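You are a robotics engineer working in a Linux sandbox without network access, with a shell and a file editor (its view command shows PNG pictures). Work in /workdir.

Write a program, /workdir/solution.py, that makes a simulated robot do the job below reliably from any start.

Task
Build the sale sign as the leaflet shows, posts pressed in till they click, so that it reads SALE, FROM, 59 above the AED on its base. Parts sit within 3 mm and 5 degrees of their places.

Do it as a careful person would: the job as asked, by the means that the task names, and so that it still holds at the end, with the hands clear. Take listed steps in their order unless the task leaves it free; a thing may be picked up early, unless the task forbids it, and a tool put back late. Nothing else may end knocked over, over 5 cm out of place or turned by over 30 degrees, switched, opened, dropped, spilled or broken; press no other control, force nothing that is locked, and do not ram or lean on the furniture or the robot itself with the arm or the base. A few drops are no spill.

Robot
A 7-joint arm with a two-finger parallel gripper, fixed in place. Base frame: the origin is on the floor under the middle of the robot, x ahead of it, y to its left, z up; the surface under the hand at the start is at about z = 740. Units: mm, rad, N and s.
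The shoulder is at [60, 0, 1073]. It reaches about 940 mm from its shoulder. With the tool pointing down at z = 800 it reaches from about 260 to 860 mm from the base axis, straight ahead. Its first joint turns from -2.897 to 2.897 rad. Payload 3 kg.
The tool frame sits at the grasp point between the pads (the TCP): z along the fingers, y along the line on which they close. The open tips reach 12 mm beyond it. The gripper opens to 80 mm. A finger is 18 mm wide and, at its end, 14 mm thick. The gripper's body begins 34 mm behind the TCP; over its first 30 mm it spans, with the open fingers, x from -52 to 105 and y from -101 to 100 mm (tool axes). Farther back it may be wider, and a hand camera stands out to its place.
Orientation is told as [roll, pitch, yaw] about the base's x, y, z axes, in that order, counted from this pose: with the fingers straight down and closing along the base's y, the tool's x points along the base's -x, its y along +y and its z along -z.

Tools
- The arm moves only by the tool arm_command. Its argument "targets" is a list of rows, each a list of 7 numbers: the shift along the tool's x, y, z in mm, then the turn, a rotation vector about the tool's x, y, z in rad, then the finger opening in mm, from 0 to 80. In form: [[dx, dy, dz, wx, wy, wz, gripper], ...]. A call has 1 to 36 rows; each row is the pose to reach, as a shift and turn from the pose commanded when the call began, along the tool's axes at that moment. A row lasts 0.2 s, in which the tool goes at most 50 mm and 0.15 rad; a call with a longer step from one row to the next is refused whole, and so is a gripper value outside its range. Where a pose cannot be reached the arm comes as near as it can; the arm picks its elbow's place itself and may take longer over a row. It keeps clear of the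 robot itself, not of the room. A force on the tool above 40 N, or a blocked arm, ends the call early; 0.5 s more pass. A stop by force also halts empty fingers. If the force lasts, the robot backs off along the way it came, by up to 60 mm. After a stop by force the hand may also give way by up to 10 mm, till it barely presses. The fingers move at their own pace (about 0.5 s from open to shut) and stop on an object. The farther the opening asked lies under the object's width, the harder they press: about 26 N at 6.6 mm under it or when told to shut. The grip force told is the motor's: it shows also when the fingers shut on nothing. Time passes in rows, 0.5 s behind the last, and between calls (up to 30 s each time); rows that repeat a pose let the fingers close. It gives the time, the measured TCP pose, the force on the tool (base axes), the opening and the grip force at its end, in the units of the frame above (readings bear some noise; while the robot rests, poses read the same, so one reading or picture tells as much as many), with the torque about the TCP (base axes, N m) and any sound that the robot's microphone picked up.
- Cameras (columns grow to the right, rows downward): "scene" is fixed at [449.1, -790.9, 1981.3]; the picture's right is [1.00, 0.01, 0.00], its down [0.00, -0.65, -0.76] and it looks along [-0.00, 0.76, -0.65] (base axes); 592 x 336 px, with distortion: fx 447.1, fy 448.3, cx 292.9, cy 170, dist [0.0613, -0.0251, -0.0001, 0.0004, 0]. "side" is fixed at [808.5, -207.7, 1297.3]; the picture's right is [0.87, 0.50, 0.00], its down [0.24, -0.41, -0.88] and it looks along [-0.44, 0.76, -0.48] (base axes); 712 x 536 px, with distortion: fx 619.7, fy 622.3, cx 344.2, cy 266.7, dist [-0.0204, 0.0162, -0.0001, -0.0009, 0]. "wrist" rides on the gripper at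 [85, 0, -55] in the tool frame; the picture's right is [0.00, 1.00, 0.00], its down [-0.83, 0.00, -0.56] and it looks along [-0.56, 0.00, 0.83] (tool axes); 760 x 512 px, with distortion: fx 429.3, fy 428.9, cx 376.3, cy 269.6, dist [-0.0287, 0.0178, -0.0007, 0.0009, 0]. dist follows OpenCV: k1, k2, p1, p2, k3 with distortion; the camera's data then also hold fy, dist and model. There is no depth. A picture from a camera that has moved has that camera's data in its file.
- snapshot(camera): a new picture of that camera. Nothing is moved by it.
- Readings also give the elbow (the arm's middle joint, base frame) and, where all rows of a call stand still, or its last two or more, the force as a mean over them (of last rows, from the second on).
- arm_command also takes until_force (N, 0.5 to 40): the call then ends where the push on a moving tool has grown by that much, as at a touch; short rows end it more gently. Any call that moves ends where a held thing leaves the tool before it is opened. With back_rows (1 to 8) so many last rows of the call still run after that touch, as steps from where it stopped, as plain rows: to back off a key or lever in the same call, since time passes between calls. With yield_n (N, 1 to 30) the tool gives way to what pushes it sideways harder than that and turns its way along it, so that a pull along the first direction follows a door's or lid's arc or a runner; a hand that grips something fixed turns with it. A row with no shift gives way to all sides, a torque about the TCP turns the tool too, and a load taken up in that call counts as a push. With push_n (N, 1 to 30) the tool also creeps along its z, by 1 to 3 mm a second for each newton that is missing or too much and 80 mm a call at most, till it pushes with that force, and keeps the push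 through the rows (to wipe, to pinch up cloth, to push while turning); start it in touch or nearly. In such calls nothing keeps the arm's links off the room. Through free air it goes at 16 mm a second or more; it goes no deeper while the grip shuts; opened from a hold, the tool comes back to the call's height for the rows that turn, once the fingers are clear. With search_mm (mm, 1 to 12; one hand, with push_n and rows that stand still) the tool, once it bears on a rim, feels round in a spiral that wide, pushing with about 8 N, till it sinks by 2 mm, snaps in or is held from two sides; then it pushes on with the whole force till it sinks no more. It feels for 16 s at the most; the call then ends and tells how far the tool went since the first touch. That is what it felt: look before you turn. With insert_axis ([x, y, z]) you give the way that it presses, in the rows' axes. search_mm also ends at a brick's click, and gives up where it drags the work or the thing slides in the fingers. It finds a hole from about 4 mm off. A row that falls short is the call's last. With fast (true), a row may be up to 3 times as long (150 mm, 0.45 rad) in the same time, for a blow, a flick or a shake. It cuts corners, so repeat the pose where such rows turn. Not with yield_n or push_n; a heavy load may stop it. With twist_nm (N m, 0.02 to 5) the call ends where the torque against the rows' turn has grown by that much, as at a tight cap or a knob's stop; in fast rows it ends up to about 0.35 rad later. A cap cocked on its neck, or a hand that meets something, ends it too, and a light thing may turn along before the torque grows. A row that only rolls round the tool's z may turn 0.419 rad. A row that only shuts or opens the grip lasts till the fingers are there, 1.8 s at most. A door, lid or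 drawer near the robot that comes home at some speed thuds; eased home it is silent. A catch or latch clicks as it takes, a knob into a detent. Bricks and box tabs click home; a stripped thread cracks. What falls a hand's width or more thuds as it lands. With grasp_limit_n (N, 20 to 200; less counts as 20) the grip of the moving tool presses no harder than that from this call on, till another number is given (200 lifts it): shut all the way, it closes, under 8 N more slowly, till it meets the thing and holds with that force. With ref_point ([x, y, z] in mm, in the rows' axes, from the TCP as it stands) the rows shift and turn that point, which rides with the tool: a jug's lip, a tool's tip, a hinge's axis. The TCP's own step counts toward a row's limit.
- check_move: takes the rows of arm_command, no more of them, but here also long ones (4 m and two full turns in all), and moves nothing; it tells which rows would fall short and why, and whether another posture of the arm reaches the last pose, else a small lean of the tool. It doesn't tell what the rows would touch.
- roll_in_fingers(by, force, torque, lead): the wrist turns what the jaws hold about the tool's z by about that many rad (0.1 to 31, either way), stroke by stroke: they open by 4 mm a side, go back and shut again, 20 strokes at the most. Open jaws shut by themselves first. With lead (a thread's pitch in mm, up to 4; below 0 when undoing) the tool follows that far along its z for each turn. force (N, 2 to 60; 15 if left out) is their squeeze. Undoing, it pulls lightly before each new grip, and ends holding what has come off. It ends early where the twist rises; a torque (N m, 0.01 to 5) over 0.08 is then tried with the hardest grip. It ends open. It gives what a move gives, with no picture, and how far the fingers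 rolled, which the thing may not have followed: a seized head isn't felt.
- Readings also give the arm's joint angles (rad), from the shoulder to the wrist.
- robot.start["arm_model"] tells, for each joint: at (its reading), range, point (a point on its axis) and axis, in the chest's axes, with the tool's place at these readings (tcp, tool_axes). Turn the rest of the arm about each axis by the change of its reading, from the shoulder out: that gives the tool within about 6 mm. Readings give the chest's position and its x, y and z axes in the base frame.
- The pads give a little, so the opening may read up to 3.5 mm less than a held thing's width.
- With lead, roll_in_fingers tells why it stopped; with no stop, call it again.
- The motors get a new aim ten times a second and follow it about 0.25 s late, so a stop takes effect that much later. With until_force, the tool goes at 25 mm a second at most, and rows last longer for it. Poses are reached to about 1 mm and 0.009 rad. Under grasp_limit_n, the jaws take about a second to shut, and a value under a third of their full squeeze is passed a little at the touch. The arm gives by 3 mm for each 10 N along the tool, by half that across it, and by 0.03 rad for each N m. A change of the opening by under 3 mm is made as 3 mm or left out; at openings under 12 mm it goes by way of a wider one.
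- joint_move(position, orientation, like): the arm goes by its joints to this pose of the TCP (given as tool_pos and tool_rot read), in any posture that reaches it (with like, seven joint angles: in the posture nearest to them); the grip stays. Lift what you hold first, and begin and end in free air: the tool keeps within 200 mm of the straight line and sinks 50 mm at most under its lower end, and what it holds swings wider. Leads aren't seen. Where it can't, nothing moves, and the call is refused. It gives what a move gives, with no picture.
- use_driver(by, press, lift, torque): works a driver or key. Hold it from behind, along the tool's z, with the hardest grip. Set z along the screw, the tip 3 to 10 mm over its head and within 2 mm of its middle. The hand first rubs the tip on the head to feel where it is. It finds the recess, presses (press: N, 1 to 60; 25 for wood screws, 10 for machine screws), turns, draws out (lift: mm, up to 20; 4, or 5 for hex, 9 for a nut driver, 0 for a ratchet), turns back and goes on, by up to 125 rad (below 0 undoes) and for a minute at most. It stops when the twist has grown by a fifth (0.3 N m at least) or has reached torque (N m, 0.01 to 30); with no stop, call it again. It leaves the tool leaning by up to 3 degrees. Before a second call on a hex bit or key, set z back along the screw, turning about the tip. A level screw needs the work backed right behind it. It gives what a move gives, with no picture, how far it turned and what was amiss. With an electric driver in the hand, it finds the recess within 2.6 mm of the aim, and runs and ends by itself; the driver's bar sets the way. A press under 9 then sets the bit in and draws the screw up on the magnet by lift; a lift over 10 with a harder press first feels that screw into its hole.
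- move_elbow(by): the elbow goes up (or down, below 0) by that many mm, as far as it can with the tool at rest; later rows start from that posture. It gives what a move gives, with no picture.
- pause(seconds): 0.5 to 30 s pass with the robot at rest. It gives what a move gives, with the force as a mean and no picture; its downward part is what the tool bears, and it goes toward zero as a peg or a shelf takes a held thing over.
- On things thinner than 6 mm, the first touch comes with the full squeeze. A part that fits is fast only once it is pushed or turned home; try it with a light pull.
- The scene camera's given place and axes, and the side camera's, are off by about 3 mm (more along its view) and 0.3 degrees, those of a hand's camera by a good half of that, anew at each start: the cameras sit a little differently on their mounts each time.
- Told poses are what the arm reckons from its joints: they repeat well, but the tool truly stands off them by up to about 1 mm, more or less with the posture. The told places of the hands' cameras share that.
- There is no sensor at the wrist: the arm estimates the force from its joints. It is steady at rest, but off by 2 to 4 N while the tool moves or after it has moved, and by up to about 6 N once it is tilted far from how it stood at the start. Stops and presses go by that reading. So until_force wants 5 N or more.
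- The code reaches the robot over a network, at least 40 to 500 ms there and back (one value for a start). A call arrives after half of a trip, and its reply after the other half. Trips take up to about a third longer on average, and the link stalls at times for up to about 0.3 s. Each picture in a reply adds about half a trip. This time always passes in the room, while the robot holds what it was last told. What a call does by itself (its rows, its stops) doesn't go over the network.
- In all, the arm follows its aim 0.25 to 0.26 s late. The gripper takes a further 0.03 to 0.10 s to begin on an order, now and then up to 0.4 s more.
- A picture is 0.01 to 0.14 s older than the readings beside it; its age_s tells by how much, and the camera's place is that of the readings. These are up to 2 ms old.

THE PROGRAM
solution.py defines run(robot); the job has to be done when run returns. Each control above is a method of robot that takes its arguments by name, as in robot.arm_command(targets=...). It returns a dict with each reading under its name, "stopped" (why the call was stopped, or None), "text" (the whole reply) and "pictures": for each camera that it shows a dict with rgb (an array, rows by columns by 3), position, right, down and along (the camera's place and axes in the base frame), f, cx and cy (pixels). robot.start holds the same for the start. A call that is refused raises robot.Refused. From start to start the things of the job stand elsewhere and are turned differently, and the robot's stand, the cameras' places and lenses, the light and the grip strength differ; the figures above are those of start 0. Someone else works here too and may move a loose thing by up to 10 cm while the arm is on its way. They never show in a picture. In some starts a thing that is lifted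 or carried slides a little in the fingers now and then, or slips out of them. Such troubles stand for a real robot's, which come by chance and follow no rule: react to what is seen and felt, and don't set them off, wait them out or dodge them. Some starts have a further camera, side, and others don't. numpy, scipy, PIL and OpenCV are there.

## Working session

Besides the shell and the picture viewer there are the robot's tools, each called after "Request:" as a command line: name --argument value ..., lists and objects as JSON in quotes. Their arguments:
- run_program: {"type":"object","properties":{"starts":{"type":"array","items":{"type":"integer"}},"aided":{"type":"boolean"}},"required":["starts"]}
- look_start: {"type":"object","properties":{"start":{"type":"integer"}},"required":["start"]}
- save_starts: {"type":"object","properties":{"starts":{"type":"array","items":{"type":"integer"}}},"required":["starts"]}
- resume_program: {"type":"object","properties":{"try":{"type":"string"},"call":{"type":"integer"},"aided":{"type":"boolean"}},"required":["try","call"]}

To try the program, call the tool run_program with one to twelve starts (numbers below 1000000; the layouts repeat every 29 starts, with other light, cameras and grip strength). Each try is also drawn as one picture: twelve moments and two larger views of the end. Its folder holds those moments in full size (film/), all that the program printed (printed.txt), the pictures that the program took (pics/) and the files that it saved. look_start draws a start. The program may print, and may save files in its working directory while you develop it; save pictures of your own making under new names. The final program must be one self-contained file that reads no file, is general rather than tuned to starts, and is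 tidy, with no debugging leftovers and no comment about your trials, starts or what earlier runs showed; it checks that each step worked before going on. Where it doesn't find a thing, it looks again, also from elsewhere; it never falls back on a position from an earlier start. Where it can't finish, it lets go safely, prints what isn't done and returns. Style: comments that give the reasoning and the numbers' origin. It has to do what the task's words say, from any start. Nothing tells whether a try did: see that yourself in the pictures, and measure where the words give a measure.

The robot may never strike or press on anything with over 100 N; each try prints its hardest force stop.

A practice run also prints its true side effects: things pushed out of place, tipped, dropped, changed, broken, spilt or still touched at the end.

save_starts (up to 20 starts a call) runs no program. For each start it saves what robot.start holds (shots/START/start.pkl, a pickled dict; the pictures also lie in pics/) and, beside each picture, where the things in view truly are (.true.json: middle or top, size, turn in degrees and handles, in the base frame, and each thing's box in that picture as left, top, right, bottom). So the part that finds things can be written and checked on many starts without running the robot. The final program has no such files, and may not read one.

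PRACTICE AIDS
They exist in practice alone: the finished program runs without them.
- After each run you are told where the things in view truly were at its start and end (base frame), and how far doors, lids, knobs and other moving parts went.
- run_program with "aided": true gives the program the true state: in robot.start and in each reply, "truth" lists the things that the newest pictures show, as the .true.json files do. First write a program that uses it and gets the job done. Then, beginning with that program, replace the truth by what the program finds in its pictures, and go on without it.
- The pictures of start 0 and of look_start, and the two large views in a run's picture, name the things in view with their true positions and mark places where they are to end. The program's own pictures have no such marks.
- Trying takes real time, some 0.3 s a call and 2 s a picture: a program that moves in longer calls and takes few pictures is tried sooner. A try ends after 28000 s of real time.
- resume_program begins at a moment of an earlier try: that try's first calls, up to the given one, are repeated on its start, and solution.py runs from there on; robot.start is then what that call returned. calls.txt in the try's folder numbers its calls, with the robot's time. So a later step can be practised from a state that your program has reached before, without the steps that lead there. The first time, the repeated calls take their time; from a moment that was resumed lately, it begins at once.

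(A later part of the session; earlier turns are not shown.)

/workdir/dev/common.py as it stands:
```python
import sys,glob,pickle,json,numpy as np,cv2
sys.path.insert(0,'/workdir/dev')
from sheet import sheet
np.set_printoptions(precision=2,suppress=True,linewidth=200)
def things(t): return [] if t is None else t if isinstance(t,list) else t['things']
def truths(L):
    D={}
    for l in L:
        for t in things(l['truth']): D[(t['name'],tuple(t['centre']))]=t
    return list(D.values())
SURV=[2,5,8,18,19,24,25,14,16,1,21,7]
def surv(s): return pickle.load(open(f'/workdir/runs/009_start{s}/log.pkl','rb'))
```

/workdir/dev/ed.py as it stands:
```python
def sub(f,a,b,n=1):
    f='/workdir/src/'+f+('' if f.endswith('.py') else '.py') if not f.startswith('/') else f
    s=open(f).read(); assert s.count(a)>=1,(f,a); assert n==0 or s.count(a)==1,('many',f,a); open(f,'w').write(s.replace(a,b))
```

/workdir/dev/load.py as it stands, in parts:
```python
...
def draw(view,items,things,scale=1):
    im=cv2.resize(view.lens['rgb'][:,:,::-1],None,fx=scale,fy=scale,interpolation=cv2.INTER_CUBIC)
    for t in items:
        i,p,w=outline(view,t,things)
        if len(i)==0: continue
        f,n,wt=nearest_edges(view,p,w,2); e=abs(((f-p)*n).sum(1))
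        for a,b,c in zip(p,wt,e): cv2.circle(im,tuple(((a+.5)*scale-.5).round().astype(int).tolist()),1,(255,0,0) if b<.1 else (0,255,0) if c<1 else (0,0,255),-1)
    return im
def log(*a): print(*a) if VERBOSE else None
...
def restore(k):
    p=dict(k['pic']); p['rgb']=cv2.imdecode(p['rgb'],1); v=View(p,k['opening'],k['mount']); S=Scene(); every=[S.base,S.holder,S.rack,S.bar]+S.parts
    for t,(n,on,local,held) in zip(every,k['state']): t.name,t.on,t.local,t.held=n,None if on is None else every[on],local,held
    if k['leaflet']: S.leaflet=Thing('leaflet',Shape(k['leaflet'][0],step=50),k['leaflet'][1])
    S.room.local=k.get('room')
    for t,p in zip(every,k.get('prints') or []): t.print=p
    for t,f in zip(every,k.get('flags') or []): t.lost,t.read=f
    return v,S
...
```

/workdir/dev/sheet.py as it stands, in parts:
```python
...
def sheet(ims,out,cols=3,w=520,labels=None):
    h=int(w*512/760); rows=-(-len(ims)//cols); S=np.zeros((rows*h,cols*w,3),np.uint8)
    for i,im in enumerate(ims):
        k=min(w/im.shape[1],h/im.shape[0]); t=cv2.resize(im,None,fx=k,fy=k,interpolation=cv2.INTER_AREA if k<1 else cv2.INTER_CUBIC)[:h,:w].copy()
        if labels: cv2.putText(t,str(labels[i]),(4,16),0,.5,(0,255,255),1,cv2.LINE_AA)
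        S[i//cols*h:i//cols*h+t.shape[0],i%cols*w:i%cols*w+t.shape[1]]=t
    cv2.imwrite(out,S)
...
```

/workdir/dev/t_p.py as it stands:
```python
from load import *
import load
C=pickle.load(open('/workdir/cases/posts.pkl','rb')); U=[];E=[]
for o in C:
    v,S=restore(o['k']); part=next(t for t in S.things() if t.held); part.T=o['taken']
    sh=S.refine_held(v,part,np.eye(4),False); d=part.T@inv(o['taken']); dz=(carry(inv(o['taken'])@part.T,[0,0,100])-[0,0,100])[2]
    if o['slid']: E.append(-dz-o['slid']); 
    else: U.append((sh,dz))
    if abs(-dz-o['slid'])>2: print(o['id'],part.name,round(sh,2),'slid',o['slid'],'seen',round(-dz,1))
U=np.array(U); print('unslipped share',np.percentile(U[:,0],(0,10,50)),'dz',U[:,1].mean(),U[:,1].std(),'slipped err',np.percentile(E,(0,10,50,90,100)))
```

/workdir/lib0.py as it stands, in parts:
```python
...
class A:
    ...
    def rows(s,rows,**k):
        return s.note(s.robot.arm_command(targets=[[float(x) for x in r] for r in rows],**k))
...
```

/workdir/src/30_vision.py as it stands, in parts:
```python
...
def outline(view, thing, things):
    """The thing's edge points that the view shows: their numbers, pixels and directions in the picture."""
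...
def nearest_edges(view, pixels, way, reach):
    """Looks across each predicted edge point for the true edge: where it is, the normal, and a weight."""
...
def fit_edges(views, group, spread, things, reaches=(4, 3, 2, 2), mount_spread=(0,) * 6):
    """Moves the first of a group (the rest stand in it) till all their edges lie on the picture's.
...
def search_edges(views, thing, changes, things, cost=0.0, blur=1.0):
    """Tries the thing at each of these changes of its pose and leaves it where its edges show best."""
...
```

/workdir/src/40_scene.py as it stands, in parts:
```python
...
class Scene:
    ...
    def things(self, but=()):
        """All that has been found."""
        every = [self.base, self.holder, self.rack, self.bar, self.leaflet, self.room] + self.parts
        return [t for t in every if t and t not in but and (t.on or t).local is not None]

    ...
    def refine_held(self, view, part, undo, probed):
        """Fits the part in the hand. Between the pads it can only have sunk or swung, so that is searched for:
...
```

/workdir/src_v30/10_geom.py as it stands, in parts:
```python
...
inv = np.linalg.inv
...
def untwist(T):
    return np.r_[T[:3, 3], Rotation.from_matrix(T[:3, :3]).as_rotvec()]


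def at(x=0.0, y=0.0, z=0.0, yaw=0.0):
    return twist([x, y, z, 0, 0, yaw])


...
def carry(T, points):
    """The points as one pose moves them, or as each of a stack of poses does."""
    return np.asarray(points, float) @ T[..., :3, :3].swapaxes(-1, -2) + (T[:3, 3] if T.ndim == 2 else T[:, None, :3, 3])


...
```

```bash
cd /workdir/dev; cat > e.py <<'EOF'
from ed import sub
sub('40_scene','''        for slipped in (False, True):
            part.T = undo @ square if slipped and not probed else square
            if slipped:
                search_edges([view], part, changes[likely], things, cost=0.003 * np.hypot(sinks, swings * lever)[likely])
            share, _ = fit_edges([view], [part], spread, things, (3, 2, 2) if slipped else (4, 3, 2, 2))
            found.append((share - doubt * slipped, share, part.T))
        log("held", [f[1] for f in found], untwist(found[1][2] @ inv(start))[[0, 2, 4]] * (1, 1, 1e3))  #DBG
''','''        share, _ = fit_edges([view], [part], spread, things, (4, 3, 2, 2))
        found = [(share, share, part.T)]
        for band in np.array_split(np.nonzero(likely)[0], bands):
            sunk_by = at(*down * sinks[band].mean() * (bands > 1))
            part.T = square if probed else sunk_by @ undo @ square
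            search_edges([view], part, changes[band] @ inv(sunk_by), things, cost=0.003 * np.hypot(sinks, swings * lever)[band])
            share, _ = fit_edges([view], [part], spread, things, (3, 2, 2))
            found.append((share - doubt, share, part.T))
        log("held", [f[1] for f in found], untwist(max(found[1:], key=lambda f: f[0])[2] @ inv(start))[[0, 2, 4]] * (1, 1, 1e3))  #DBG
''')
sub('40_scene','''        start, found, things = part.T, [], self.things()
        spread, doubt = (0.7, 0, 0.5, 0, 0.006, 0), 0.1 ''','''        start, things = part.T, self.things()
        spread, doubt, bands = (0.7, 0, 0.5, 0, 0.006, 0), 0.1, 1 ''')
sub('40_scene','''spread, doubt = (0.7, 0.7, 0.5, 0.012, 0.006, 0.01), 0.04''','''spread, doubt, bands = (0.7, 0.7, 0.5, 0.012, 0.006, 0.01), 0.04, 8''')
EOF
python e.py; time python t_p.py
```

```text
('033_start18', 28) second long post 0.72 slid 7.84 seen 4.6
('033_start18', 29) second long post 0.74 slid 7.84 seen 5.0
('033_start6', 14) first long post 0.65 slid 6.66 seen 18.2
('033_start6', 15) first long post 0.69 slid 6.66 seen 4.2
('034_start18', 33) second long post 0.73 slid 19.47 seen 8.5
('034_start22', 14) first long post 0.62 slid 18.07 seen 20.6
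('034_start22', 15) first long post 0.52 slid 18.07 seen 23.5
('034_start3', 35) second long post 0.65 slid 14.14 seen 5.1
unslipped share [0.58 0.66 0.73] dz 0.16184998999399025 0.21286354343951852 slipped err [-10.98  -0.62  -0.08   0.8   11.51]
real	1m19.246s
user	1m18.084s
sys	0m1.340s
```

```bash
cd /workdir/dev; cat > t_z.py <<'EOF'
from load import *
import load
C={o['id']:o for o in pickle.load(open('/workdir/cases/posts.pkl','rb'))}
ims=[];lab=[]
for id in (('033_start18', 28),('033_start6', 14),('034_start18', 33),('034_start22', 15),('034_start3', 35),('033_start6', 15)):
    o=C[id]; v,S=restore(o['k']); part=next(t for t in S.things() if t.held); part.T=o['taken']
    load.log=lambda *a: print(id,np.round(a[1],2))
    sh=S.refine_held(v,part,np.eye(4),False)
    a=cv2.resize(v.lens['rgb'][:,:,::-1],None,fx=4,fy=4,interpolation=cv2.INTER_CUBIC); a=np.clip(a*1.3,0,255).astype(np.uint8)
    b=draw(v,[part],S.things(),4); b=np.where(cv2.dilate((np.ptp(b.astype(int),axis=2)==255).astype(np.uint8),np.ones((3,3)))[...,None]>0,cv2.dilate(b*(np.ptp(b.astype(int),axis=2)==255)[...,None],np.ones((3,3))),a)
    ims.append(np.hstack([a[1300:2048,1280:1720],b[1300:2048,1280:1720]])); lab.append(str(id))
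sheet(ims,'/workdir/v/sheet.png',3,640,lab)
EOF
python t_z.py
```

```text
('033_start18', 28) [0.56 0.58 0.72 0.68 0.67 0.6  0.63 0.67 0.58]
('033_start6', 14) [0.47 0.45 0.64 0.64 0.5  0.6  0.65 0.6  0.53]
('034_start18', 33) [0.55 0.5  0.56 0.73 0.55 0.59 0.72 0.62 0.62]
('034_start22', 15) [0.35 0.38 0.45 0.46 0.42 0.42 0.52 0.46 0.52]
('034_start3', 35) [0.45 0.52 0.65 0.57 0.64 0.62 0.54 0.53 0.52]
('033_start6', 15) [0.46 0.48 0.69 0.63 0.51 0.57 0.63 0.57 0.51]
```

View /workdir/v/sheet.png

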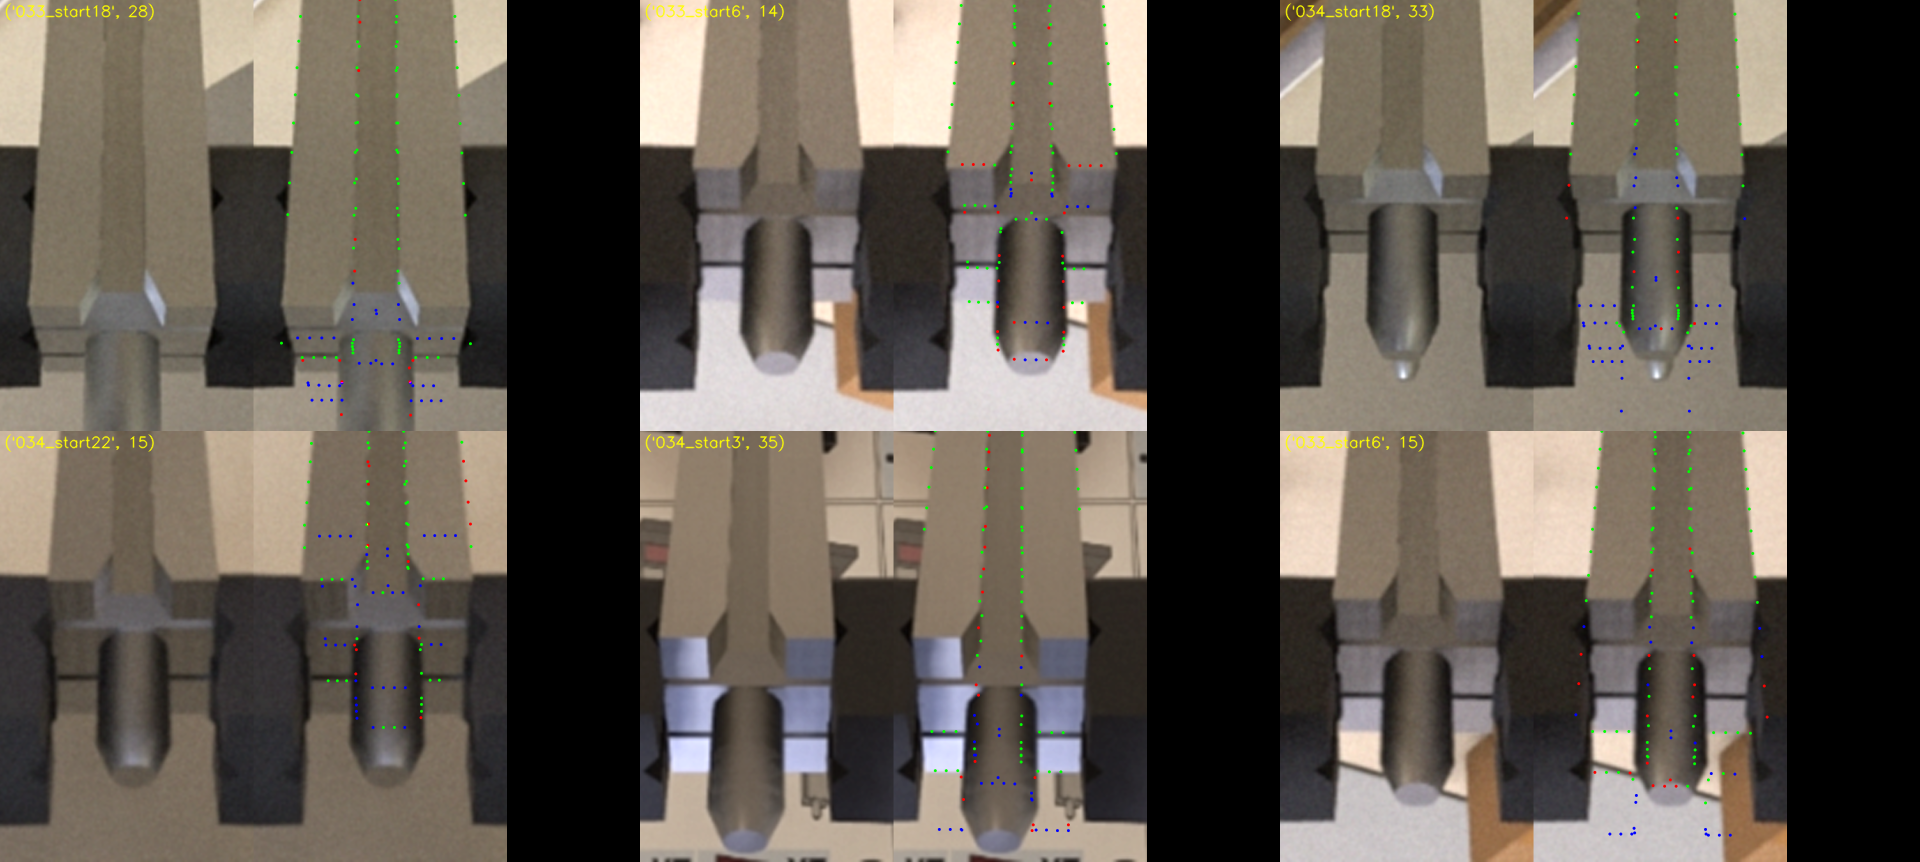

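```bash
cd /workdir/dev; cat > t_p2.py <<'EOF'
from load import *
import load
C=pickle.load(open('/workdir/cases/posts.pkl','rb')); R=[]
real=load.fit_edges
for o in C:
    v,S=restore(o['k']); part=next(t for t in S.things() if t.held); part.T=o['taken']; rows=[]
    def spy(views,group,spread,things,*a):
        r=real(views,group,spread,things,*a)
        i,p,w=outline(v,part,things); f,n,wt=nearest_edges(v,p,w,2); e=abs(((f-p)*n).sum(1)); al=part.shape.along[i]; z=part.shape.edge[i,2]
        met=np.minimum(wt*4,1)*(e<1); met2=np.minimum(wt*4,1)*(e<1.6); top=z>part.shape.size[2]-8
        g=lambda m,x=met: (x[m].sum(),m.sum())
        rows.append((-(carry(inv(o['taken'])@part.T,[0,0,100])-[0,0,100])[2],r[0],*g(al[:,0]>0),*g(al[:,1]>0),*g(al[:,2]>0),*g((al[:,1]>0)&top),*g((al[:,2]>0)&top),*g((al[:,1]>0)&top,met2)))
        return r
    load.fit_edges=spy; S.refine_held(v,part,np.eye(4),False); R.append((o['id'],o['slid'],np.array(rows[1:])))
pickle.dump(R,open('/tmp/R.pkl','wb'))
EOF
python t_p2.py; cat > t_p3.py <<'EOF'
import pickle,numpy as np
R=pickle.load(open('/tmp/R.pkl','rb'))
def ev(name,f):
    for doubt in (0.0,0.04,0.08):
        bad=[];fp=0
        for id,s,r in R:
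            if id[0]=='033_start6' and id[1]<17: s=18
            sc=f(r)-doubt*(np.arange(len(r))>0); dz=r[sc.argmax(),0]
            if abs(dz-s)>2:
                if s: bad.append((round(s),round(dz)))
                else: fp+=1
        print(name,doubt,'fp',fp,'bad',len(bad),bad[:9])
fr=lambda r,k,m=12: r[:,k]/np.maximum(r[:,k+1],m)
ev('share',lambda r:r[:,1])
ev('y',lambda r:fr(r,4))
ev('y+z',lambda r:(fr(r,4)+fr(r,6))/2)
ev('y+2z',lambda r:(fr(r,4)+2*fr(r,6))/3)
ev('share+y',lambda r:(fr(r,4)+r[:,1])/2)
ev('y30+z',lambda r:(fr(r,4,30)+fr(r,6))/2)
ev('all',lambda r:(r[:,2]+r[:,4]+r[:,6])/(r[:,3]+r[:,5]+r[:,7]))
print([ (r[0,3],r[0,5],r[0,7],r[4,3],r[4,5],r[4,7]) for _,_,r in R[:3]])
EOF
python t_p3.py
```

```text
share 0.0 fp 6 bad 8 [(8, 5), (8, 5), (18, 4), (18, 7), (19, 8), (18, 21), (18, 23), (14, 5)]
share 0.04 fp 0 bad 8 [(8, 5), (8, 5), (18, 4), (18, 7), (19, 8), (18, 21), (18, 23), (14, 5)]
share 0.08 fp 0 bad 9 [(8, 5), (8, 5), (18, 4), (18, 7), (9, 0), (19, 8), (18, 21), (18, 23), (14, 5)]
y 0.0 fp 1 bad 5 [(8, 0), (18, 8), (18, 21), (18, 23), (23, 11)]
y 0.04 fp 0 bad 5 [(8, 0), (18, 8), (18, 21), (18, 23), (23, 11)]
y 0.08 fp 0 bad 5 [(8, 0), (18, 8), (18, 21), (18, 23), (23, 11)]
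y+z 0.0 fp 2 bad 3 [(8, 0), (18, 8), (18, 21)]
y+z 0.04 fp 0 bad 3 [(8, 0), (18, 8), (18, 21)]
y+z 0.08 fp 0 bad 4 [(8, 0), (18, 8), (8, -1), (18, 21)]
y+2z 0.0 fp 1 bad 2 [(8, 0), (18, 21)]
y+2z 0.04 fp 0 bad 2 [(8, 0), (18, 21)]
y+2z 0.08 fp 0 bad 6 [(8, 0), (18, 0), (8, 0), (8, -1), (18, 21), (18, 0)]
share+y 0.0 fp 1 bad 4 [(18, 4), (18, 21), (18, 23), (23, 11)]
share+y 0.04 fp 0 bad 5 [(8, 0), (18, 4), (18, 21), (18, 23), (23, 11)]
share+y 0.08 fp 0 bad 5 [(8, 0), (18, 4), (18, 21), (18, 23), (23, 11)]
y30+z 0.0 fp 4 bad 3 [(8, 3), (18, 8), (18, 21)]
y30+z 0.04 fp 0 bad 3 [(8, 0), (18, 8), (18, 21)]
y30+z 0.08 fp 0 bad 4 [(8, 0), (18, 8), (8, -1), (18, 21)]
all 0.0 fp 1 bad 4 [(8, 0), (18, 4), (18, 21), (14, 5)]
all 0.04 fp 0 bad 19 [(10, 0), (20, 0), (20, 0), (7, 1), (8, 0), (8, 0), (18, 4), (18, 0), (8, 0)]
all 0.08 fp 0 bad 54 [(10, 1), (10, 0), (10, 0), (20, 0), (20, 0), (20, 0), (7, 1), (7, 1), (7, 1)]
[(np.float64(30.0), np.float64(42.0), np.float64(389.0), np.float64(26.0), np.float64(59.0), np.float64(399.0)), (np.float64(30.0), np.float64(42.0), np.float64(389.0), np.float64(28.0), np.float64(59.0), np.float64(400.0)), (np.float64(27.0), np.float64(38.0), np.float64(169.0), np.float64(26.0), np.float64(54.0), np.float64(202.0))]
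```

```bash
cd /workdir && ls && wc -l src/*.py && cat src/80_job.py
```

```text
__pycache__
build.sh
cases
chk.py
chk2.py
dev
lib0.py
pics
runs
shots
solution.py
src
src_v13
src_v29
src_v30
src_wip
start0
v
    19 src/00_head.py
    67 src/10_geom.py
   145 src/20_parts.py
   347 src/30_vision.py
   188 src/35_lost.py
   229 src/40_scene.py
   200 src/50_plan.py
   383 src/60_steps.py
    77 src/70_arm.py
   628 src/80_job.py
  2283 total
# ----------------------------------------------------------------------------
# The job
# ----------------------------------------------------------------------------

def nudges(reach, across_only):
    """Offsets at which to feel for an opening, the nearest first. It takes a part from 1 mm off, so 1.5 mm apart do."""
    steps = np.arange(-4, 5)
    points = grid([0] if across_only else steps, steps) @ ([[1.5, 0], [0, 1.5]] if across_only else [[1.5, 0], [0.75, 1.3]])
    points = points[norm(points, axis=1) < reach]
    return points[np.lexsort((np.arctan2(*points.T), norm(points, axis=1).round(1)))]


class Job:
    def __init__(self, robot):
        self.arm, self.scene = Arm(robot), Scene()
        self.kinematics = Kinematics(robot.start)
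        self.planner = Planner(self.kinematics, self.scene)
        self.mount = np.eye(4)
        self.load = None        # the part in the hand
        self.taken = None       # its pose there as it was taken,
        self.gripped = None     # and after the slips that were seen since
        self.sides = []         # where the camera saw the middle between the pads, along the tool's y
        self.targets = []       # (step, place): where it is to go, and failing that, where else
        self.homes = {}         # where things stood before they were slid
        self.bumps = 0
        self.steps, self.done = [], []

    # ---- getting about

    def look(self):
        view = View(self.arm.picture(), self.arm.opening, self.mount)
        keep(self, view)  #DBG
        return view

    def unload(self, on, local):
        """The load is out of the hand: in a known place, or else lost."""
        part, self.load = self.load, None
        for thing in self.scene.things():
            thing.vouched = False
        part.held, part.lost = False, on is None
        part.on, part.local = on, local

    def went(self, arrived):
        """Checks a move, and that the load is still there."""
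        arm, part, why = self.arm, self.load, self.arm.stopped
        if part and "left the tool" in (why or ""):
            arm.rest(1.5)       # till the fingers have shut
        if part and arm.opening < 1.2:
            fallen = arm.T @ part.T         # till it is found, it is taken to have come straight down
            self.unload(None, raised(fallen, TABLE - carry(fallen, part.shape.skin)[:, 2].min()))
            raise Trouble(f"the {part.name} slipped out of the fingers")
        if not arrived:
            # Something is not as it was thought to be: all that is near the hand is looked at anew.
            self.bumps += 1
            if self.bumps > 5:
                raise GiveUp("the arm keeps meeting something")
            for thing in self.scene.fixtures():
                thing.lost |= thing is not part and not thing.on and norm(thing.T[:2, 3] - arm.T[:2, 3]) < 250
            raise Trouble(f"a move ended early ({why})")

    def travel(self, goal, posture):
        arm, forward = self.arm, self.kinematics.forward
        loads = [None]
        if self.load:       # if possible it goes so high that it clears things even if it sinks in the fingers
            points = carry(self.load.T, self.load.shape.skin)
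            loads = [np.vstack([points, points - SINKING * arm.T[2, :3]]), points]
        things = self.scene.things(but=[self.load])
        way = next(filter(None, (self.kinematics.route(arm.q, posture, max(arm.grip, arm.opening), things, load) for load in loads)), None)
        if way is None:
            self.planner.spurned.append(goal)
            raise Trouble("there is no free way")
        log("way", len(way), [round(forward(q)[0][2, 3]) for q in way], posture)  #DBG
        rise, sink = (forward(way[i])[0][:3, 3] - forward(q)[0][:3, 3] for i, q in ((0, arm.q), (-1, posture)))
        if norm(rise) > 10:
            self.went(arm.move(at(*rise) @ arm.aim))
        mishap(self, "carry", way)  #DBG
        for start, end in zip(way, way[1:]):
            # In short pieces a joint move keeps to the way that was checked. An upright hand may spin freely.
            lean = norm(forward(np.array([start, end]))[:, :2, 2], axis=1).max()
            pieces = int((abs(end - start) * np.r_[np.ones(6), 1.5 * lean]).max() / 0.9) + 1
            for q in np.linspace(start, end, pieces + 1)[1:]:
                _STATE["leg"] = (arm.q, q)  #DBG
                try:
                    self.went(arm.jump(at(*sink) @ goal if np.allclose(q, way[-1]) else forward(q)[0], q))
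                except arm.robot.Refused as refusal:
                    self.kinematics.refused.append(posture)
                    raise Trouble(f"a move was refused ({refusal})") from refusal
        if norm(sink) > 10:
            if self.load and self.slipped(self.look()):
                raise Trouble(f"the {self.load.name} has shifted in the fingers")
            self.went(arm.move(goal, 15, until_force=15))
        else:
            arm.rest()
            self.went(True)

    def view_of(self, point, bearings, slants, distances):
        """A picture of a point from the first of these bearings that can be had, or None."""
        spot = self.planner.viewpoint(np.array(point), bearings, slants, distances, max(self.arm.grip, self.arm.opening), self.load)
        if spot is None:
            return None
        self.travel(*spot)
        return self.look()

    def bearing(self, point):
        return np.arctan2(*(point[:2] - self.kinematics.shoulder[:2])[::-1])

    def views_round(self, point, distances, turns=(0, 1.3, -1.3)):
        """Pictures of a point from several sides."""
        views = [self.view_of(point, self.bearing(point) + turn + np.array([0, -0.3, 0.3, -0.6]) * (np.sign(turn) or 1),
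                              (0.45, 0.3, 0.6), distances) for turn in turns]
        return [view for view in views if view]

    def sweeps(self):
        """Overviews of all that is in reach; if asked for more, from farther out and round.

        They are taken from high above, which is clear of all things on the table, found or not.
        """
        for bearings, radius, height in (((1.35, 0.95, 0.55, 0.15, -0.25), 440, 550), ((-0.7, -0.1, 0.35, 0.75, 1.15, 1.6), 560, 480)):
            views, things = [], self.scene.things(but=[self.load])
            for bearing in bearings:
                T = at(*self.kinematics.shoulder[:2], yaw=bearing) @ hand_pose(radius, 0, TABLE + height, pitch=-0.05)
                found = hand_room([T], 80, things)[0] > 20 and self.kinematics.follow([T], things)
                if found:
                    self.travel(T, found[1][0])
                    views.append(self.look())
            yield views

    # ---- finding things

    def survey(self):
        scene, views = self.scene, [self.look()]
        if self.arm.T[2, 3] < TABLE + 450:
            self.went(self.arm.move(raised(self.arm.aim, 100)))
        for more in self.sweeps():
            views += more
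            scene.leaflet = find_leaflet(views)
            missing = [t for t in (scene.base, scene.rack, scene.holder, scene.bar) if t.local is None and not scene.locate(views, t)]
            scene.room.local = find_table(views, self.kinematics.shoulder, scene.fixtures())
            if scene.leaflet and not missing:
                break
        if missing:
            raise Trouble("cannot find the " + ", ".join(thing.name for thing in missing))
        views += self.calibrate()
        for view in views:
            view.mount = self.mount
        for thing in (scene.rack, scene.holder, scene.bar):
            scene.refine(views, thing, 8, 1.5)
        compare(self)  #DBG
        return True

    def calibrate(self):
        """Views of the base from all round show how the camera truly sits on the hand, and which side is the front."""
        scene, base = self.scene, self.scene.base
        middle, views = carry(base.T, [0, 0, 20]), []
        sides = yaw_of(base.T) + np.pi / 2 * np.arange(4)
        for side in sorted(sides, key=lambda b: wrap(b - self.bearing(middle) - 0.785)):
            views.append(self.view_of(middle, side + np.array([0, 0.3, -0.3, 0.6, -0.6]), (0.5, 0.35, 0.2), (290, 330, 250, 380)))
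        views = [view for view in views if view]
        if len(views) < 2:
            raise Trouble("cannot get views of the base")
        scene.refine(views, base, 8, 2)
        share, _ = fit_edges(views, [base], ON_TABLE, scene.things(), (8, 6, 4, 3, 2, 2), (2, 2, 2, 0.004, 0.004, 0.004))
        log("mount", len(views), share, untwist(views[0].mount) * (1, 1, 1, 1e3, 1e3, 1e3))  #DBG
        if share < 0.45 or not scene.face_base(views):
            base.lost = True
            raise Trouble("cannot make out the base")
        self.mount = views[0].mount
        return views

    def read_cards(self):
        rack = self.scene.rack
        for turn in (0, 0.4, -0.4):
            bearings = yaw_of(rack.T) + np.pi / 2 + turn + np.array([0, 0.25, -0.25, 0.5, -0.5])
            view = self.view_of(carry(rack.T, [0, 40, 50]), bearings, (0.85, 0.7), (330, 400, 470))
            if view:
                self.check(view, rack)
                if self.scene.read_numbers([view]):
                    return True
        raise Trouble("cannot read the cards")

    def check(self, view, thing):
        """Measures a thing anew. If it is not about where it was, it will have to be looked for."""
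        before, scene = thing.T, self.scene
        share = scene.refine([view], thing, 4, 1) if thing in (scene.base, scene.holder, scene.rack) else scene.refine_part([view], thing)
        log("check", thing.name, share, untwist(inv(before) @ thing.T) * (1, 1, 1, 1e3, 1e3, 1e3))  #DBG
        if share < (0.5 if thing.on or thing in (scene.holder, scene.rack) else 0.38):       # black or bare metal shows fewer edges
            thing.T, thing.lost = before, not thing.vouched
            if thing.lost:
                raise Trouble(f"the {thing.name} is not where it was")

    def find_again(self, thing):
        """Looks for a thing that stands on the table near where it was, from one side after the other."""
        last, middle, views = thing.T, thing.T[:3, 3], []
        for turn in (0, 0.7, -0.7):
            views += self.views_round(middle, (480, 420, 540), [turn])
            if views and self.scene.locate(views, thing, lambda x, y: np.hypot(x - middle[0], y - middle[1]) < 160):
                log("found again", thing.name, thing.T[:3, 3] - middle)  #DBG
                break
        else:
            if not any(self.scene.locate(views, thing) for views in self.sweeps()):
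                raise Trouble(f"cannot find the {thing.name}")
        thing.lost, thing.vouched = False, thing.off(last) < 3

    def search(self, step):
        """Looks for a part that has fallen or moved: round where it was, else all over the table; then from close by."""
        scene, part, arm = self.scene, step.part, self.arm
        last, spot = part.T, carry(part.T, part.shape.middle)
        log("search", part.name, spot)  #DBG
        if not arm.grip:
            arm.jaws(30)
        for place in step.places if part.shape not in POSTS else ():      # over its place, it may have fallen right in
            if norm(carry(scene.base.T @ place, part.shape.middle)[:2] - spot[:2]) < 10 and self.verify(step, place):
                return
        guesses = [last] + [other.carrier.T @ place for other, place in self.targets[:3] if other.part is part and other.carrier is not TABLE_TOP]

        def found(views):
            if len(views) < 2:
                return False
            scene.review(views, but=part)
            part.on, part.local = None, None
            share = find_fallen(views, part, scene.things(), guesses)
            log("found", len(views), share, part.local is not None and carry(part.T, (part.shape.low + part.shape.high) / 2), true_of(part))  #DBG
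            if share < 0.4:
                part.local = last
            return share >= 0.4

        wide = [self.views_round(np.r_[spot[:2], TABLE + 20], (430, 380, 480))]
        for views in itertools.chain(wide, self.sweeps()):
            if found(views):
                guesses = [part.T]
                close = self.views_round(carry(part.T, part.shape.middle), (270, 310, 360, 420))
                if found(close if len(close) > 1 else close + views):
                    break
        else:
            raise GiveUp(f"cannot find the {part.name}")
        part.lost, self.planner.spurned = False, []
        if part is scene.bar:       # its holes go right through, so either side may be up
            part.T = max(part.T @ half_turns(BAR), key=lambda T: T[2, 2])
        scene.lay_flat(close, part)
        if part.shape in CARDS:
            scene.orient(close + views, part)
            facing = np.arctan2(*part.T[1::-1, 1]) + np.array([0, 0.4, -0.4, 0.8, -0.8])
            for bearings in (facing, facing + np.pi):
                if not part.read and abs(part.T[2, 1]) < 0.5:       # it stands, so either face can be looked at
                    view = self.view_of(carry(part.T, part.shape.middle), bearings, (0.7, 0.55), (300, 380))
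                    close += [view] * bool(view)
                    scene.orient(close, part)
        part.vouched = any(part.off(last @ turn) < 4 for turn in half_turns(part.shape))
        if part.read:
            scene.seat(part)
        for place in step.places if part.read and part.shape not in POSTS else ():
            if part.off(scene.base.T @ place) < 3:
                self.accept(part, place)
        log("lies", part.on and part.on.name, part.read, part.T[2, :3], carry(part.T, part.shape.middle))  #DBG

    # ---- sliding things within reach

    def slide(self, thing, plan):
        descent, opening, goal = plan
        arm, handle = self.arm, inv(thing.T) @ descent.end
        self.homes.setdefault(thing, thing.T)
        log("slide", thing.name, carry(goal, thing.shape.middle) - carry(thing.T, thing.shape.middle), opening, descent.end[:3, 2])  #DBG
        arm.jaws(opening)
        self.travel(descent.top, descent.posture)
        if opening:
            self.check(self.look(), thing)
        self.went(arm.move(thing.T @ handle, 8, until_force=10))
        if opening:
            arm.shut(gently=False)
            arm.move(goal @ inv(thing.T) @ arm.aim, 6)
        else:
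            arm.lower(12, 6)
            arm.wipe(goal @ inv(thing.T) @ arm.aim, 8)
        log("slid", arm.T[:3, 3], arm.force, arm.opening)  #DBG
        thing.T, thing.lost = goal, True
        arm.jaws(opening)
        self.went(arm.move(raised(arm.aim, 30)))

    def make_room(self, thing, good, neighbours=()):
< truncated lines 310-360 >
...ssible(later[:2])

        if part is scene.posts[0]:      # the other posts must still be able to go in beside it
            step.places = list(filter(leaves_room, step.places)) or step.places
        as_it_came = part.on or (part is scene.bar and part.T[2, 2] > 0.999)
        transfer = planner.transfer(step) if as_it_came else planner.detour(step)
        if transfer and transfer.dead_end and part is not scene.bar:
            # If the part would only stand there as it stands here, its store is fetched nearer instead.
            alike = (abs((transfer.step.carrier.T @ transfer.place - part.T)[2]) < (0.15, 0.15, 0.15, 4)).all()
            fetch = alike and planner.fetch_store(step, transfer)
            if fetch:
                part.lost = transfer.step.carrier is not TABLE_TOP
                return self.slide(*fetch)
        if transfer:
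            return transfer
        carrier = part.on or part
        neighbours = [t for t in scene.fixtures() if t not in (carrier, scene.base)]
        if as_it_came:
            steps = [step] + [s for s in later if s.part.on is carrier]
            return self.make_room(carrier, lambda: planner.all_roomy(steps), neighbours)
        return self.make_room(part, lambda: planner.graspable(part), neighbours)

    def take(self, transfer):
        arm, scene, step, grip = self.arm, self.scene, transfer.step, transfer.grip
        part, span, opening = step.part, step.span(grip), step.opening(grip)
        edgewise = part.shape in CARDS and span > 10        # the cards are stiff plates, 3 mm thick
        log("plan", step.carrier.name, transfer.cost, grip[:3, 3], grip[:3, 2], transfer.place[:3, 3], (step.carrier.T @ transfer.place @ grip)[:3, 2])  #DBG
        arm.jaws(opening)
        if step.carrier is not scene.base or not part.on and part is not scene.bar:
            if step.carrier is not TABLE_TOP:       # a leaning hand will not see where the part goes in
                for view in self.views_round(carry(step.carrier.T @ transfer.place, [0, 0, 0]), (300, 360, 420), [0]):
                    self.check(view, step.carrier)
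        try:
            self.travel(transfer.descent.top, transfer.descent.posture)
            view = self.look()
            for thing in filter(None, (part.on, part)):
                self.check(view, thing)
            goal = raised(part.T @ grip, 3 * edgewise)
            above = raised(goal, arm.aim[2, 3] - goal[2, 3])
            if norm(untwist(inv(arm.aim) @ above) * (1, 1, 1, 50, 50, 50)) > 2.5:
                self.went(arm.move(above, 8, until_force=10))
            if not arm.move(goal, 8, until_force=10):
                part.lost = True
                arm.move(above, 8)
                raise Trouble(f"the hand met something at the {part.name}")
        except Trouble:
            self.planner.spurned += [transfer.descent.end] * (not part.on and part is not scene.bar)
            raise
        if edgewise and arm.lower(6, 5, 1):        # the tips feel for the table, and stay just off it
            arm.move(raised(arm.aim, 0.8))
        view = self.look()
        if part.on:
            scene.refine_part([view], part)
        arm.shut(gently=edgewise)
        if arm.stopped:     # the tips have scraped on something
            arm.move(raised(arm.aim, 0.7))
            arm.shut(gently=edgewise)
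        width = arm.opening
        if not 0.85 * span - 1 < width < span + 1.5:
            log("opening", arm.opening)  #DBG
            arm.jaws(opening)
            part.lost = True
            raise Trouble(f"the fingers missed the {part.name}")

        aside = table_step(part, [])
        home = Step(part, part.on, [], [], TENON if part.on is scene.holder else RAIL_TOP - RACK_FLOOR) if part.on else aside
        origin = inv(home.carrier.T) @ part.T
        self.targets = [(step, transfer.place)] * 2 + [(home, origin)] + [(aside, place) for place in self.planner.table_places(part)]
        # Shutting sets the part square between the pads.
        seen = untwist(inv(view.hand) @ part.T @ grip)
        log("grasp off", seen * (1, 1, 1, 1e3, 1e3, 1e3), arm.opening)  #DBG
        self.gripped = self.taken = twist(seen * (1, 0, 1, 0, 1, 0)) @ inv(grip)
        self.load, part.on, part.held, part.local = part, None, True, self.gripped
        mishap(self, "lift")  #DBG
        free = not arm.lower(-35, 15, 5)
        self.went(True)
        if not free or (step.carrier is not TABLE_TOP and (abs(arm.opening - width) > 2 or self.slipped(self.look()))):
            print(f"The {part.name} has shifted in the fingers, so it is set down and taken anew.")
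            log("SLIPPED")  #DBG
            del self.targets[:2]
            if self.enter(home, origin, 0):
                self.went(arm.move(raised(arm.aim, 30)))

    def slipped(self, view, probed=False):
        """Measures the load in the hand, and tells whether it has moved there."""
        part = self.load
        part.T = at(y=np.median(self.sides or [0])) @ self.gripped
        share = self.scene.refine_held(view, part, self.taken @ inv(self.gripped), probed)
        if part.shape in POSTS and share > 0.6:
            self.sides.append(carry(part.T @ inv(self.gripped), [0, 0, 30])[1])
        log("load", share, untwist(part.T @ inv(self.gripped)) * (1, 1, 1, 1e3, 1e3, 1e3), part.off(self.gripped))  #DBG
        moved = norm((part.corners() - part.corners(self.gripped))[:, ::2], axis=1).max() > 5
        if moved:
            self.gripped = twist(untwist(part.T @ inv(self.gripped)) * (1, 0, 1, 0, 1, 0)) @ self.gripped
        return moved

    def put(self, step, place):
        """Takes the load to a place and puts it in. Tells whether that could be done."""
        arm, part, carrier = self.arm, step.part, step.carrier
        for _ in range(3):
            insertion = self.planner.insertion(step, place, inv(self.gripped), lenient=True)
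            if insertion is None:
                return False
            self.travel(insertion.top, insertion.posture)
            view = self.look()
            if not self.slipped(view):
                break
        # If the camera looks down, it sees the part and its place together, and their errors cancel.
        sighted = carrier is not TABLE_TOP and min(arm.T[2, 2], view.told[2, 2]) < -0.85
        if not sighted:
            part.T = self.gripped
        for height in (7, 4, 2, 2) if sighted else (4,):
            if sighted:
                self.check(view, carrier)
            goal = raised(carrier.T @ place, step.entry + height)
            off = untwist(inv(goal) @ view.hand @ part.T)
            log("off", off * (1, 1, 1, 1e3, 1e3, 1e3))  #DBG
            if sighted and height < 7 and norm(off[:2]) < 0.7:
                break
            touched = not arm.move(arm.aim @ inv(view.hand) @ goal @ inv(part.T), 3, until_force=8)
            self.went(True)
            if touched:
                break
            view = self.look()
        entered = self.enter(step, place, insertion.end[2, 3] - (insertion.top[2, 3] - step.entry - 15))
        self.went(arm.move(raised(arm.aim, max(insertion.top[2, 3] - arm.aim[2, 3], 10))))
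        return entered

    def enter(self, step, place, slide):
        """Lowers the load from above its entry till `slide` short of its place, feeling about
        where it does not go in at once, and lets go. Tells whether it went in."""
        arm, part, scene = self.arm, step.part, self.scene
        home, post = step.carrier.T @ place, part.shape in POSTS

        def height():
            return part.corners(arm.T @ part.T)[:, 2].min() - part.corners(home)[:, 2].min()

        hover, arm.clicked = arm.aim, False
        for number, nudge in enumerate(nudges(5 if post or step.carrier is scene.rack else 3.1, step.carrier is scene.rack)):
            if number:
                arm.move(at(*step.carrier.T[:2, :2] @ nudge) @ hover, 3, until_force=12)
            touched = False
            if step.carrier is scene.base and not post:
                # Where a card or the bar catches on a post, it swings in the fingers with hardly any force.
                touched = arm.lower(height() - step.entry + PROBE, 8, 3)
                self.went(True)
                if self.slipped(self.look(), probed=True):
                    return False
            touched = touched or arm.lower(height() - slide + (4 if slide < 1 else 0), 8, 3)
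            self.went(True)
            log("down", nudge, touched, height(), slide)  #DBG
            if step.carrier is TABLE_TOP:
                break
            if post and 3 < height() < step.entry - 3.5:
                # It has found the mouth. Either it rubs, or it hangs lower than was seen and is at its catch already.
                arm.lower(height(), 22 if step.carrier is scene.base else 14, 1.5)
                self.went(True)
            if post and arm.clicked or height() < slide + (4 if step.carrier is scene.base else 0.6 * step.entry):
                break
            hover = raised(hover, max(arm.T[2, 3] + 3 - hover[2, 3], 0))
            self.went(not arm.lower(arm.aim[2, 3] - hover[2, 3], 30, 5))
        else:
            return False
        if post and step.carrier is scene.base:
            if not self.press():
                return False
            self.done.append(part)
        arm.jaws(step.opening(inv(self.gripped)))
        # In the sign, or back where it came from, it is as expected; elsewhere it has to be looked at.
        if step.carrier is scene.base or (step.carrier is not TABLE_TOP and not step.grips):
            self.unload(step.carrier, place)
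        else:
            self.unload(None, home)
        return True

    def press(self):
        """Presses a post till it clicks; that takes 12 to 18 N. If no click is heard, a light pull tells."""
        arm = self.arm
        for force in (20, 28, 35):
            arm.lower(16, force, 1.5)
            self.went(True)
            log("press", force, arm.clicked)  #DBG
            if arm.clicked:
                return True
        arm.move(raised(arm.aim, 2))
        fast = arm.lower(-8, 8, 1)
        if not fast:
            arm.lower(-TENON, 15)
        return fast

    def sign_view(self):
        """A picture of the sign's front."""
        base = self.scene.base
        front = yaw_of(base.T) + np.pi / 2 + np.array([0, 0.35, -0.35, 0.7, -0.7])
        view = self.view_of(carry(base.T, [0, 0, 120]), front, (0.9, 0.75, 0.6, 0.45), (370, 430, 320))
        view = view or self.view_of(carry(base.T, [0, 0, 120]), front + np.pi, (0.9, 0.75, 0.6, 0.45), (370, 430, 320))
        if view is None:
            raise Trouble("cannot get a view of the sign")
        self.check(view, base)
        return view

    def verify(self, step, place):
        """Looks whether a card or the bar sits in its place."""
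        part, view = step.part, self.sign_view()
        with self.scene.supposing():
            part.on, part.local = self.scene.base, place
            seated = self.scene.seated(view, part)
        if seated:
            self.accept(part, place)
        return seated

    def accept(self, part, place):
        part.on, part.local, part.lost = self.scene.base, place, False
        self.done.append(part)

    def advance(self, step, later):
        """Does the next thing that the step's part needs. Tells whether it is in its place."""
        part = step.part
        if part.held:
            if not self.targets:
                raise GiveUp(f"the {part.name} cannot be put down")
            if not self.put(*self.targets[0]):
                del self.targets[0]
        elif part.lost:
            self.search(step)
        elif part.on is self.scene.base:
            part.lost = not self.verify(step, part.local)
        else:
            transfer = self.plan(step, later)
            if transfer:
                self.take(transfer)
        return part in self.done

    def persist(self, action, tries, part=None):
        """Repeats an action till it tells that it is done. Things that have moved are found again first."""
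        reason = "it took too many tries"
        for _ in range(tries):
            try:
                for thing in self.scene.fixtures():
                    if thing.lost and thing is not part:
                        self.find_again(thing)
                if action():
                    return
            except Trouble as trouble:
                if reason != str(trouble):
                    print(f"Trying again: {trouble}.")
                reason = str(trouble)
                log("TROUBLE", trouble)  #DBG
        raise GiveUp(reason)

    def inspect(self):
        """A last look at the sign, which also leaves the hand clear of it. The posts have clicked, and carry all the rest."""
        view = self.sign_view()
        self.done = [part for part in self.done if part.shape in POSTS or self.scene.seated(view, part)]
        return True

    def build(self):
        scene, base = self.scene, self.scene.base
        self.persist(self.survey, 3)
        self.persist(self.read_cards, 3)
        five, nine = (next(card for card in scene.numbers if card.name == name) for name in "59")
        outer = (-POST_X, POST_X)
        # In the leaflet's order. Each card comes to stand on the one below it.
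        self.steps = [post_step(scene.posts[0], base, outer), post_step(scene.posts[1], base, [0]), post_step(scene.posts[2], base, outer),
                      card_step(five, base, -POST_X / 2, 0), card_step(nine, base, POST_X / 2, 0),
                      card_step(scene.strips[0], base, 0, 100), card_step(scene.strips[1], base, 0, 140), bar_step(scene.bar, base)]
        self.persist(self.arrange, 8)
        for i, step in enumerate(self.steps):
            log("==", step.part.name)  #DBG
            if step.part.name == _PLAN.get("until"): return  #DBG
            self.persist(functools.partial(self.advance, step, self.steps[i + 1:]), 40, step.part)
        self.persist(self.tidy, 6)
        self.persist(self.inspect, 3)

    def withdraw(self):
        """Ends safely: what is still held is set down, and the hand goes up."""
        for target in [target for target in self.targets if target[0].carrier is not self.scene.base][:5]:
            with contextlib.suppress(Trouble, GiveUp):
                if self.load:
                    self.put(*target)
        if self.load:
            self.arm.lower(300, 8, 5)
        self.arm.jaws(40)
        self.arm.lower(-120, 15, 5)


def run(robot):
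    job = Job(robot)
    try:
        job.build()
    except (GiveUp, robot.Refused) as reason:
        print(f"Cannot go on: {reason}.")
        log("GIVEUP", reason)  #DBG
        job.look()  #DBG
        job.withdraw()
    finally:  #DBG
        finish()  #DBG
    missing = [step.part.name for step in job.steps if step.part not in job.done] if job.steps else ["all parts"]
    print("Not in place: " + ", ".join(missing) + "." if missing else "The sign is built.")
```

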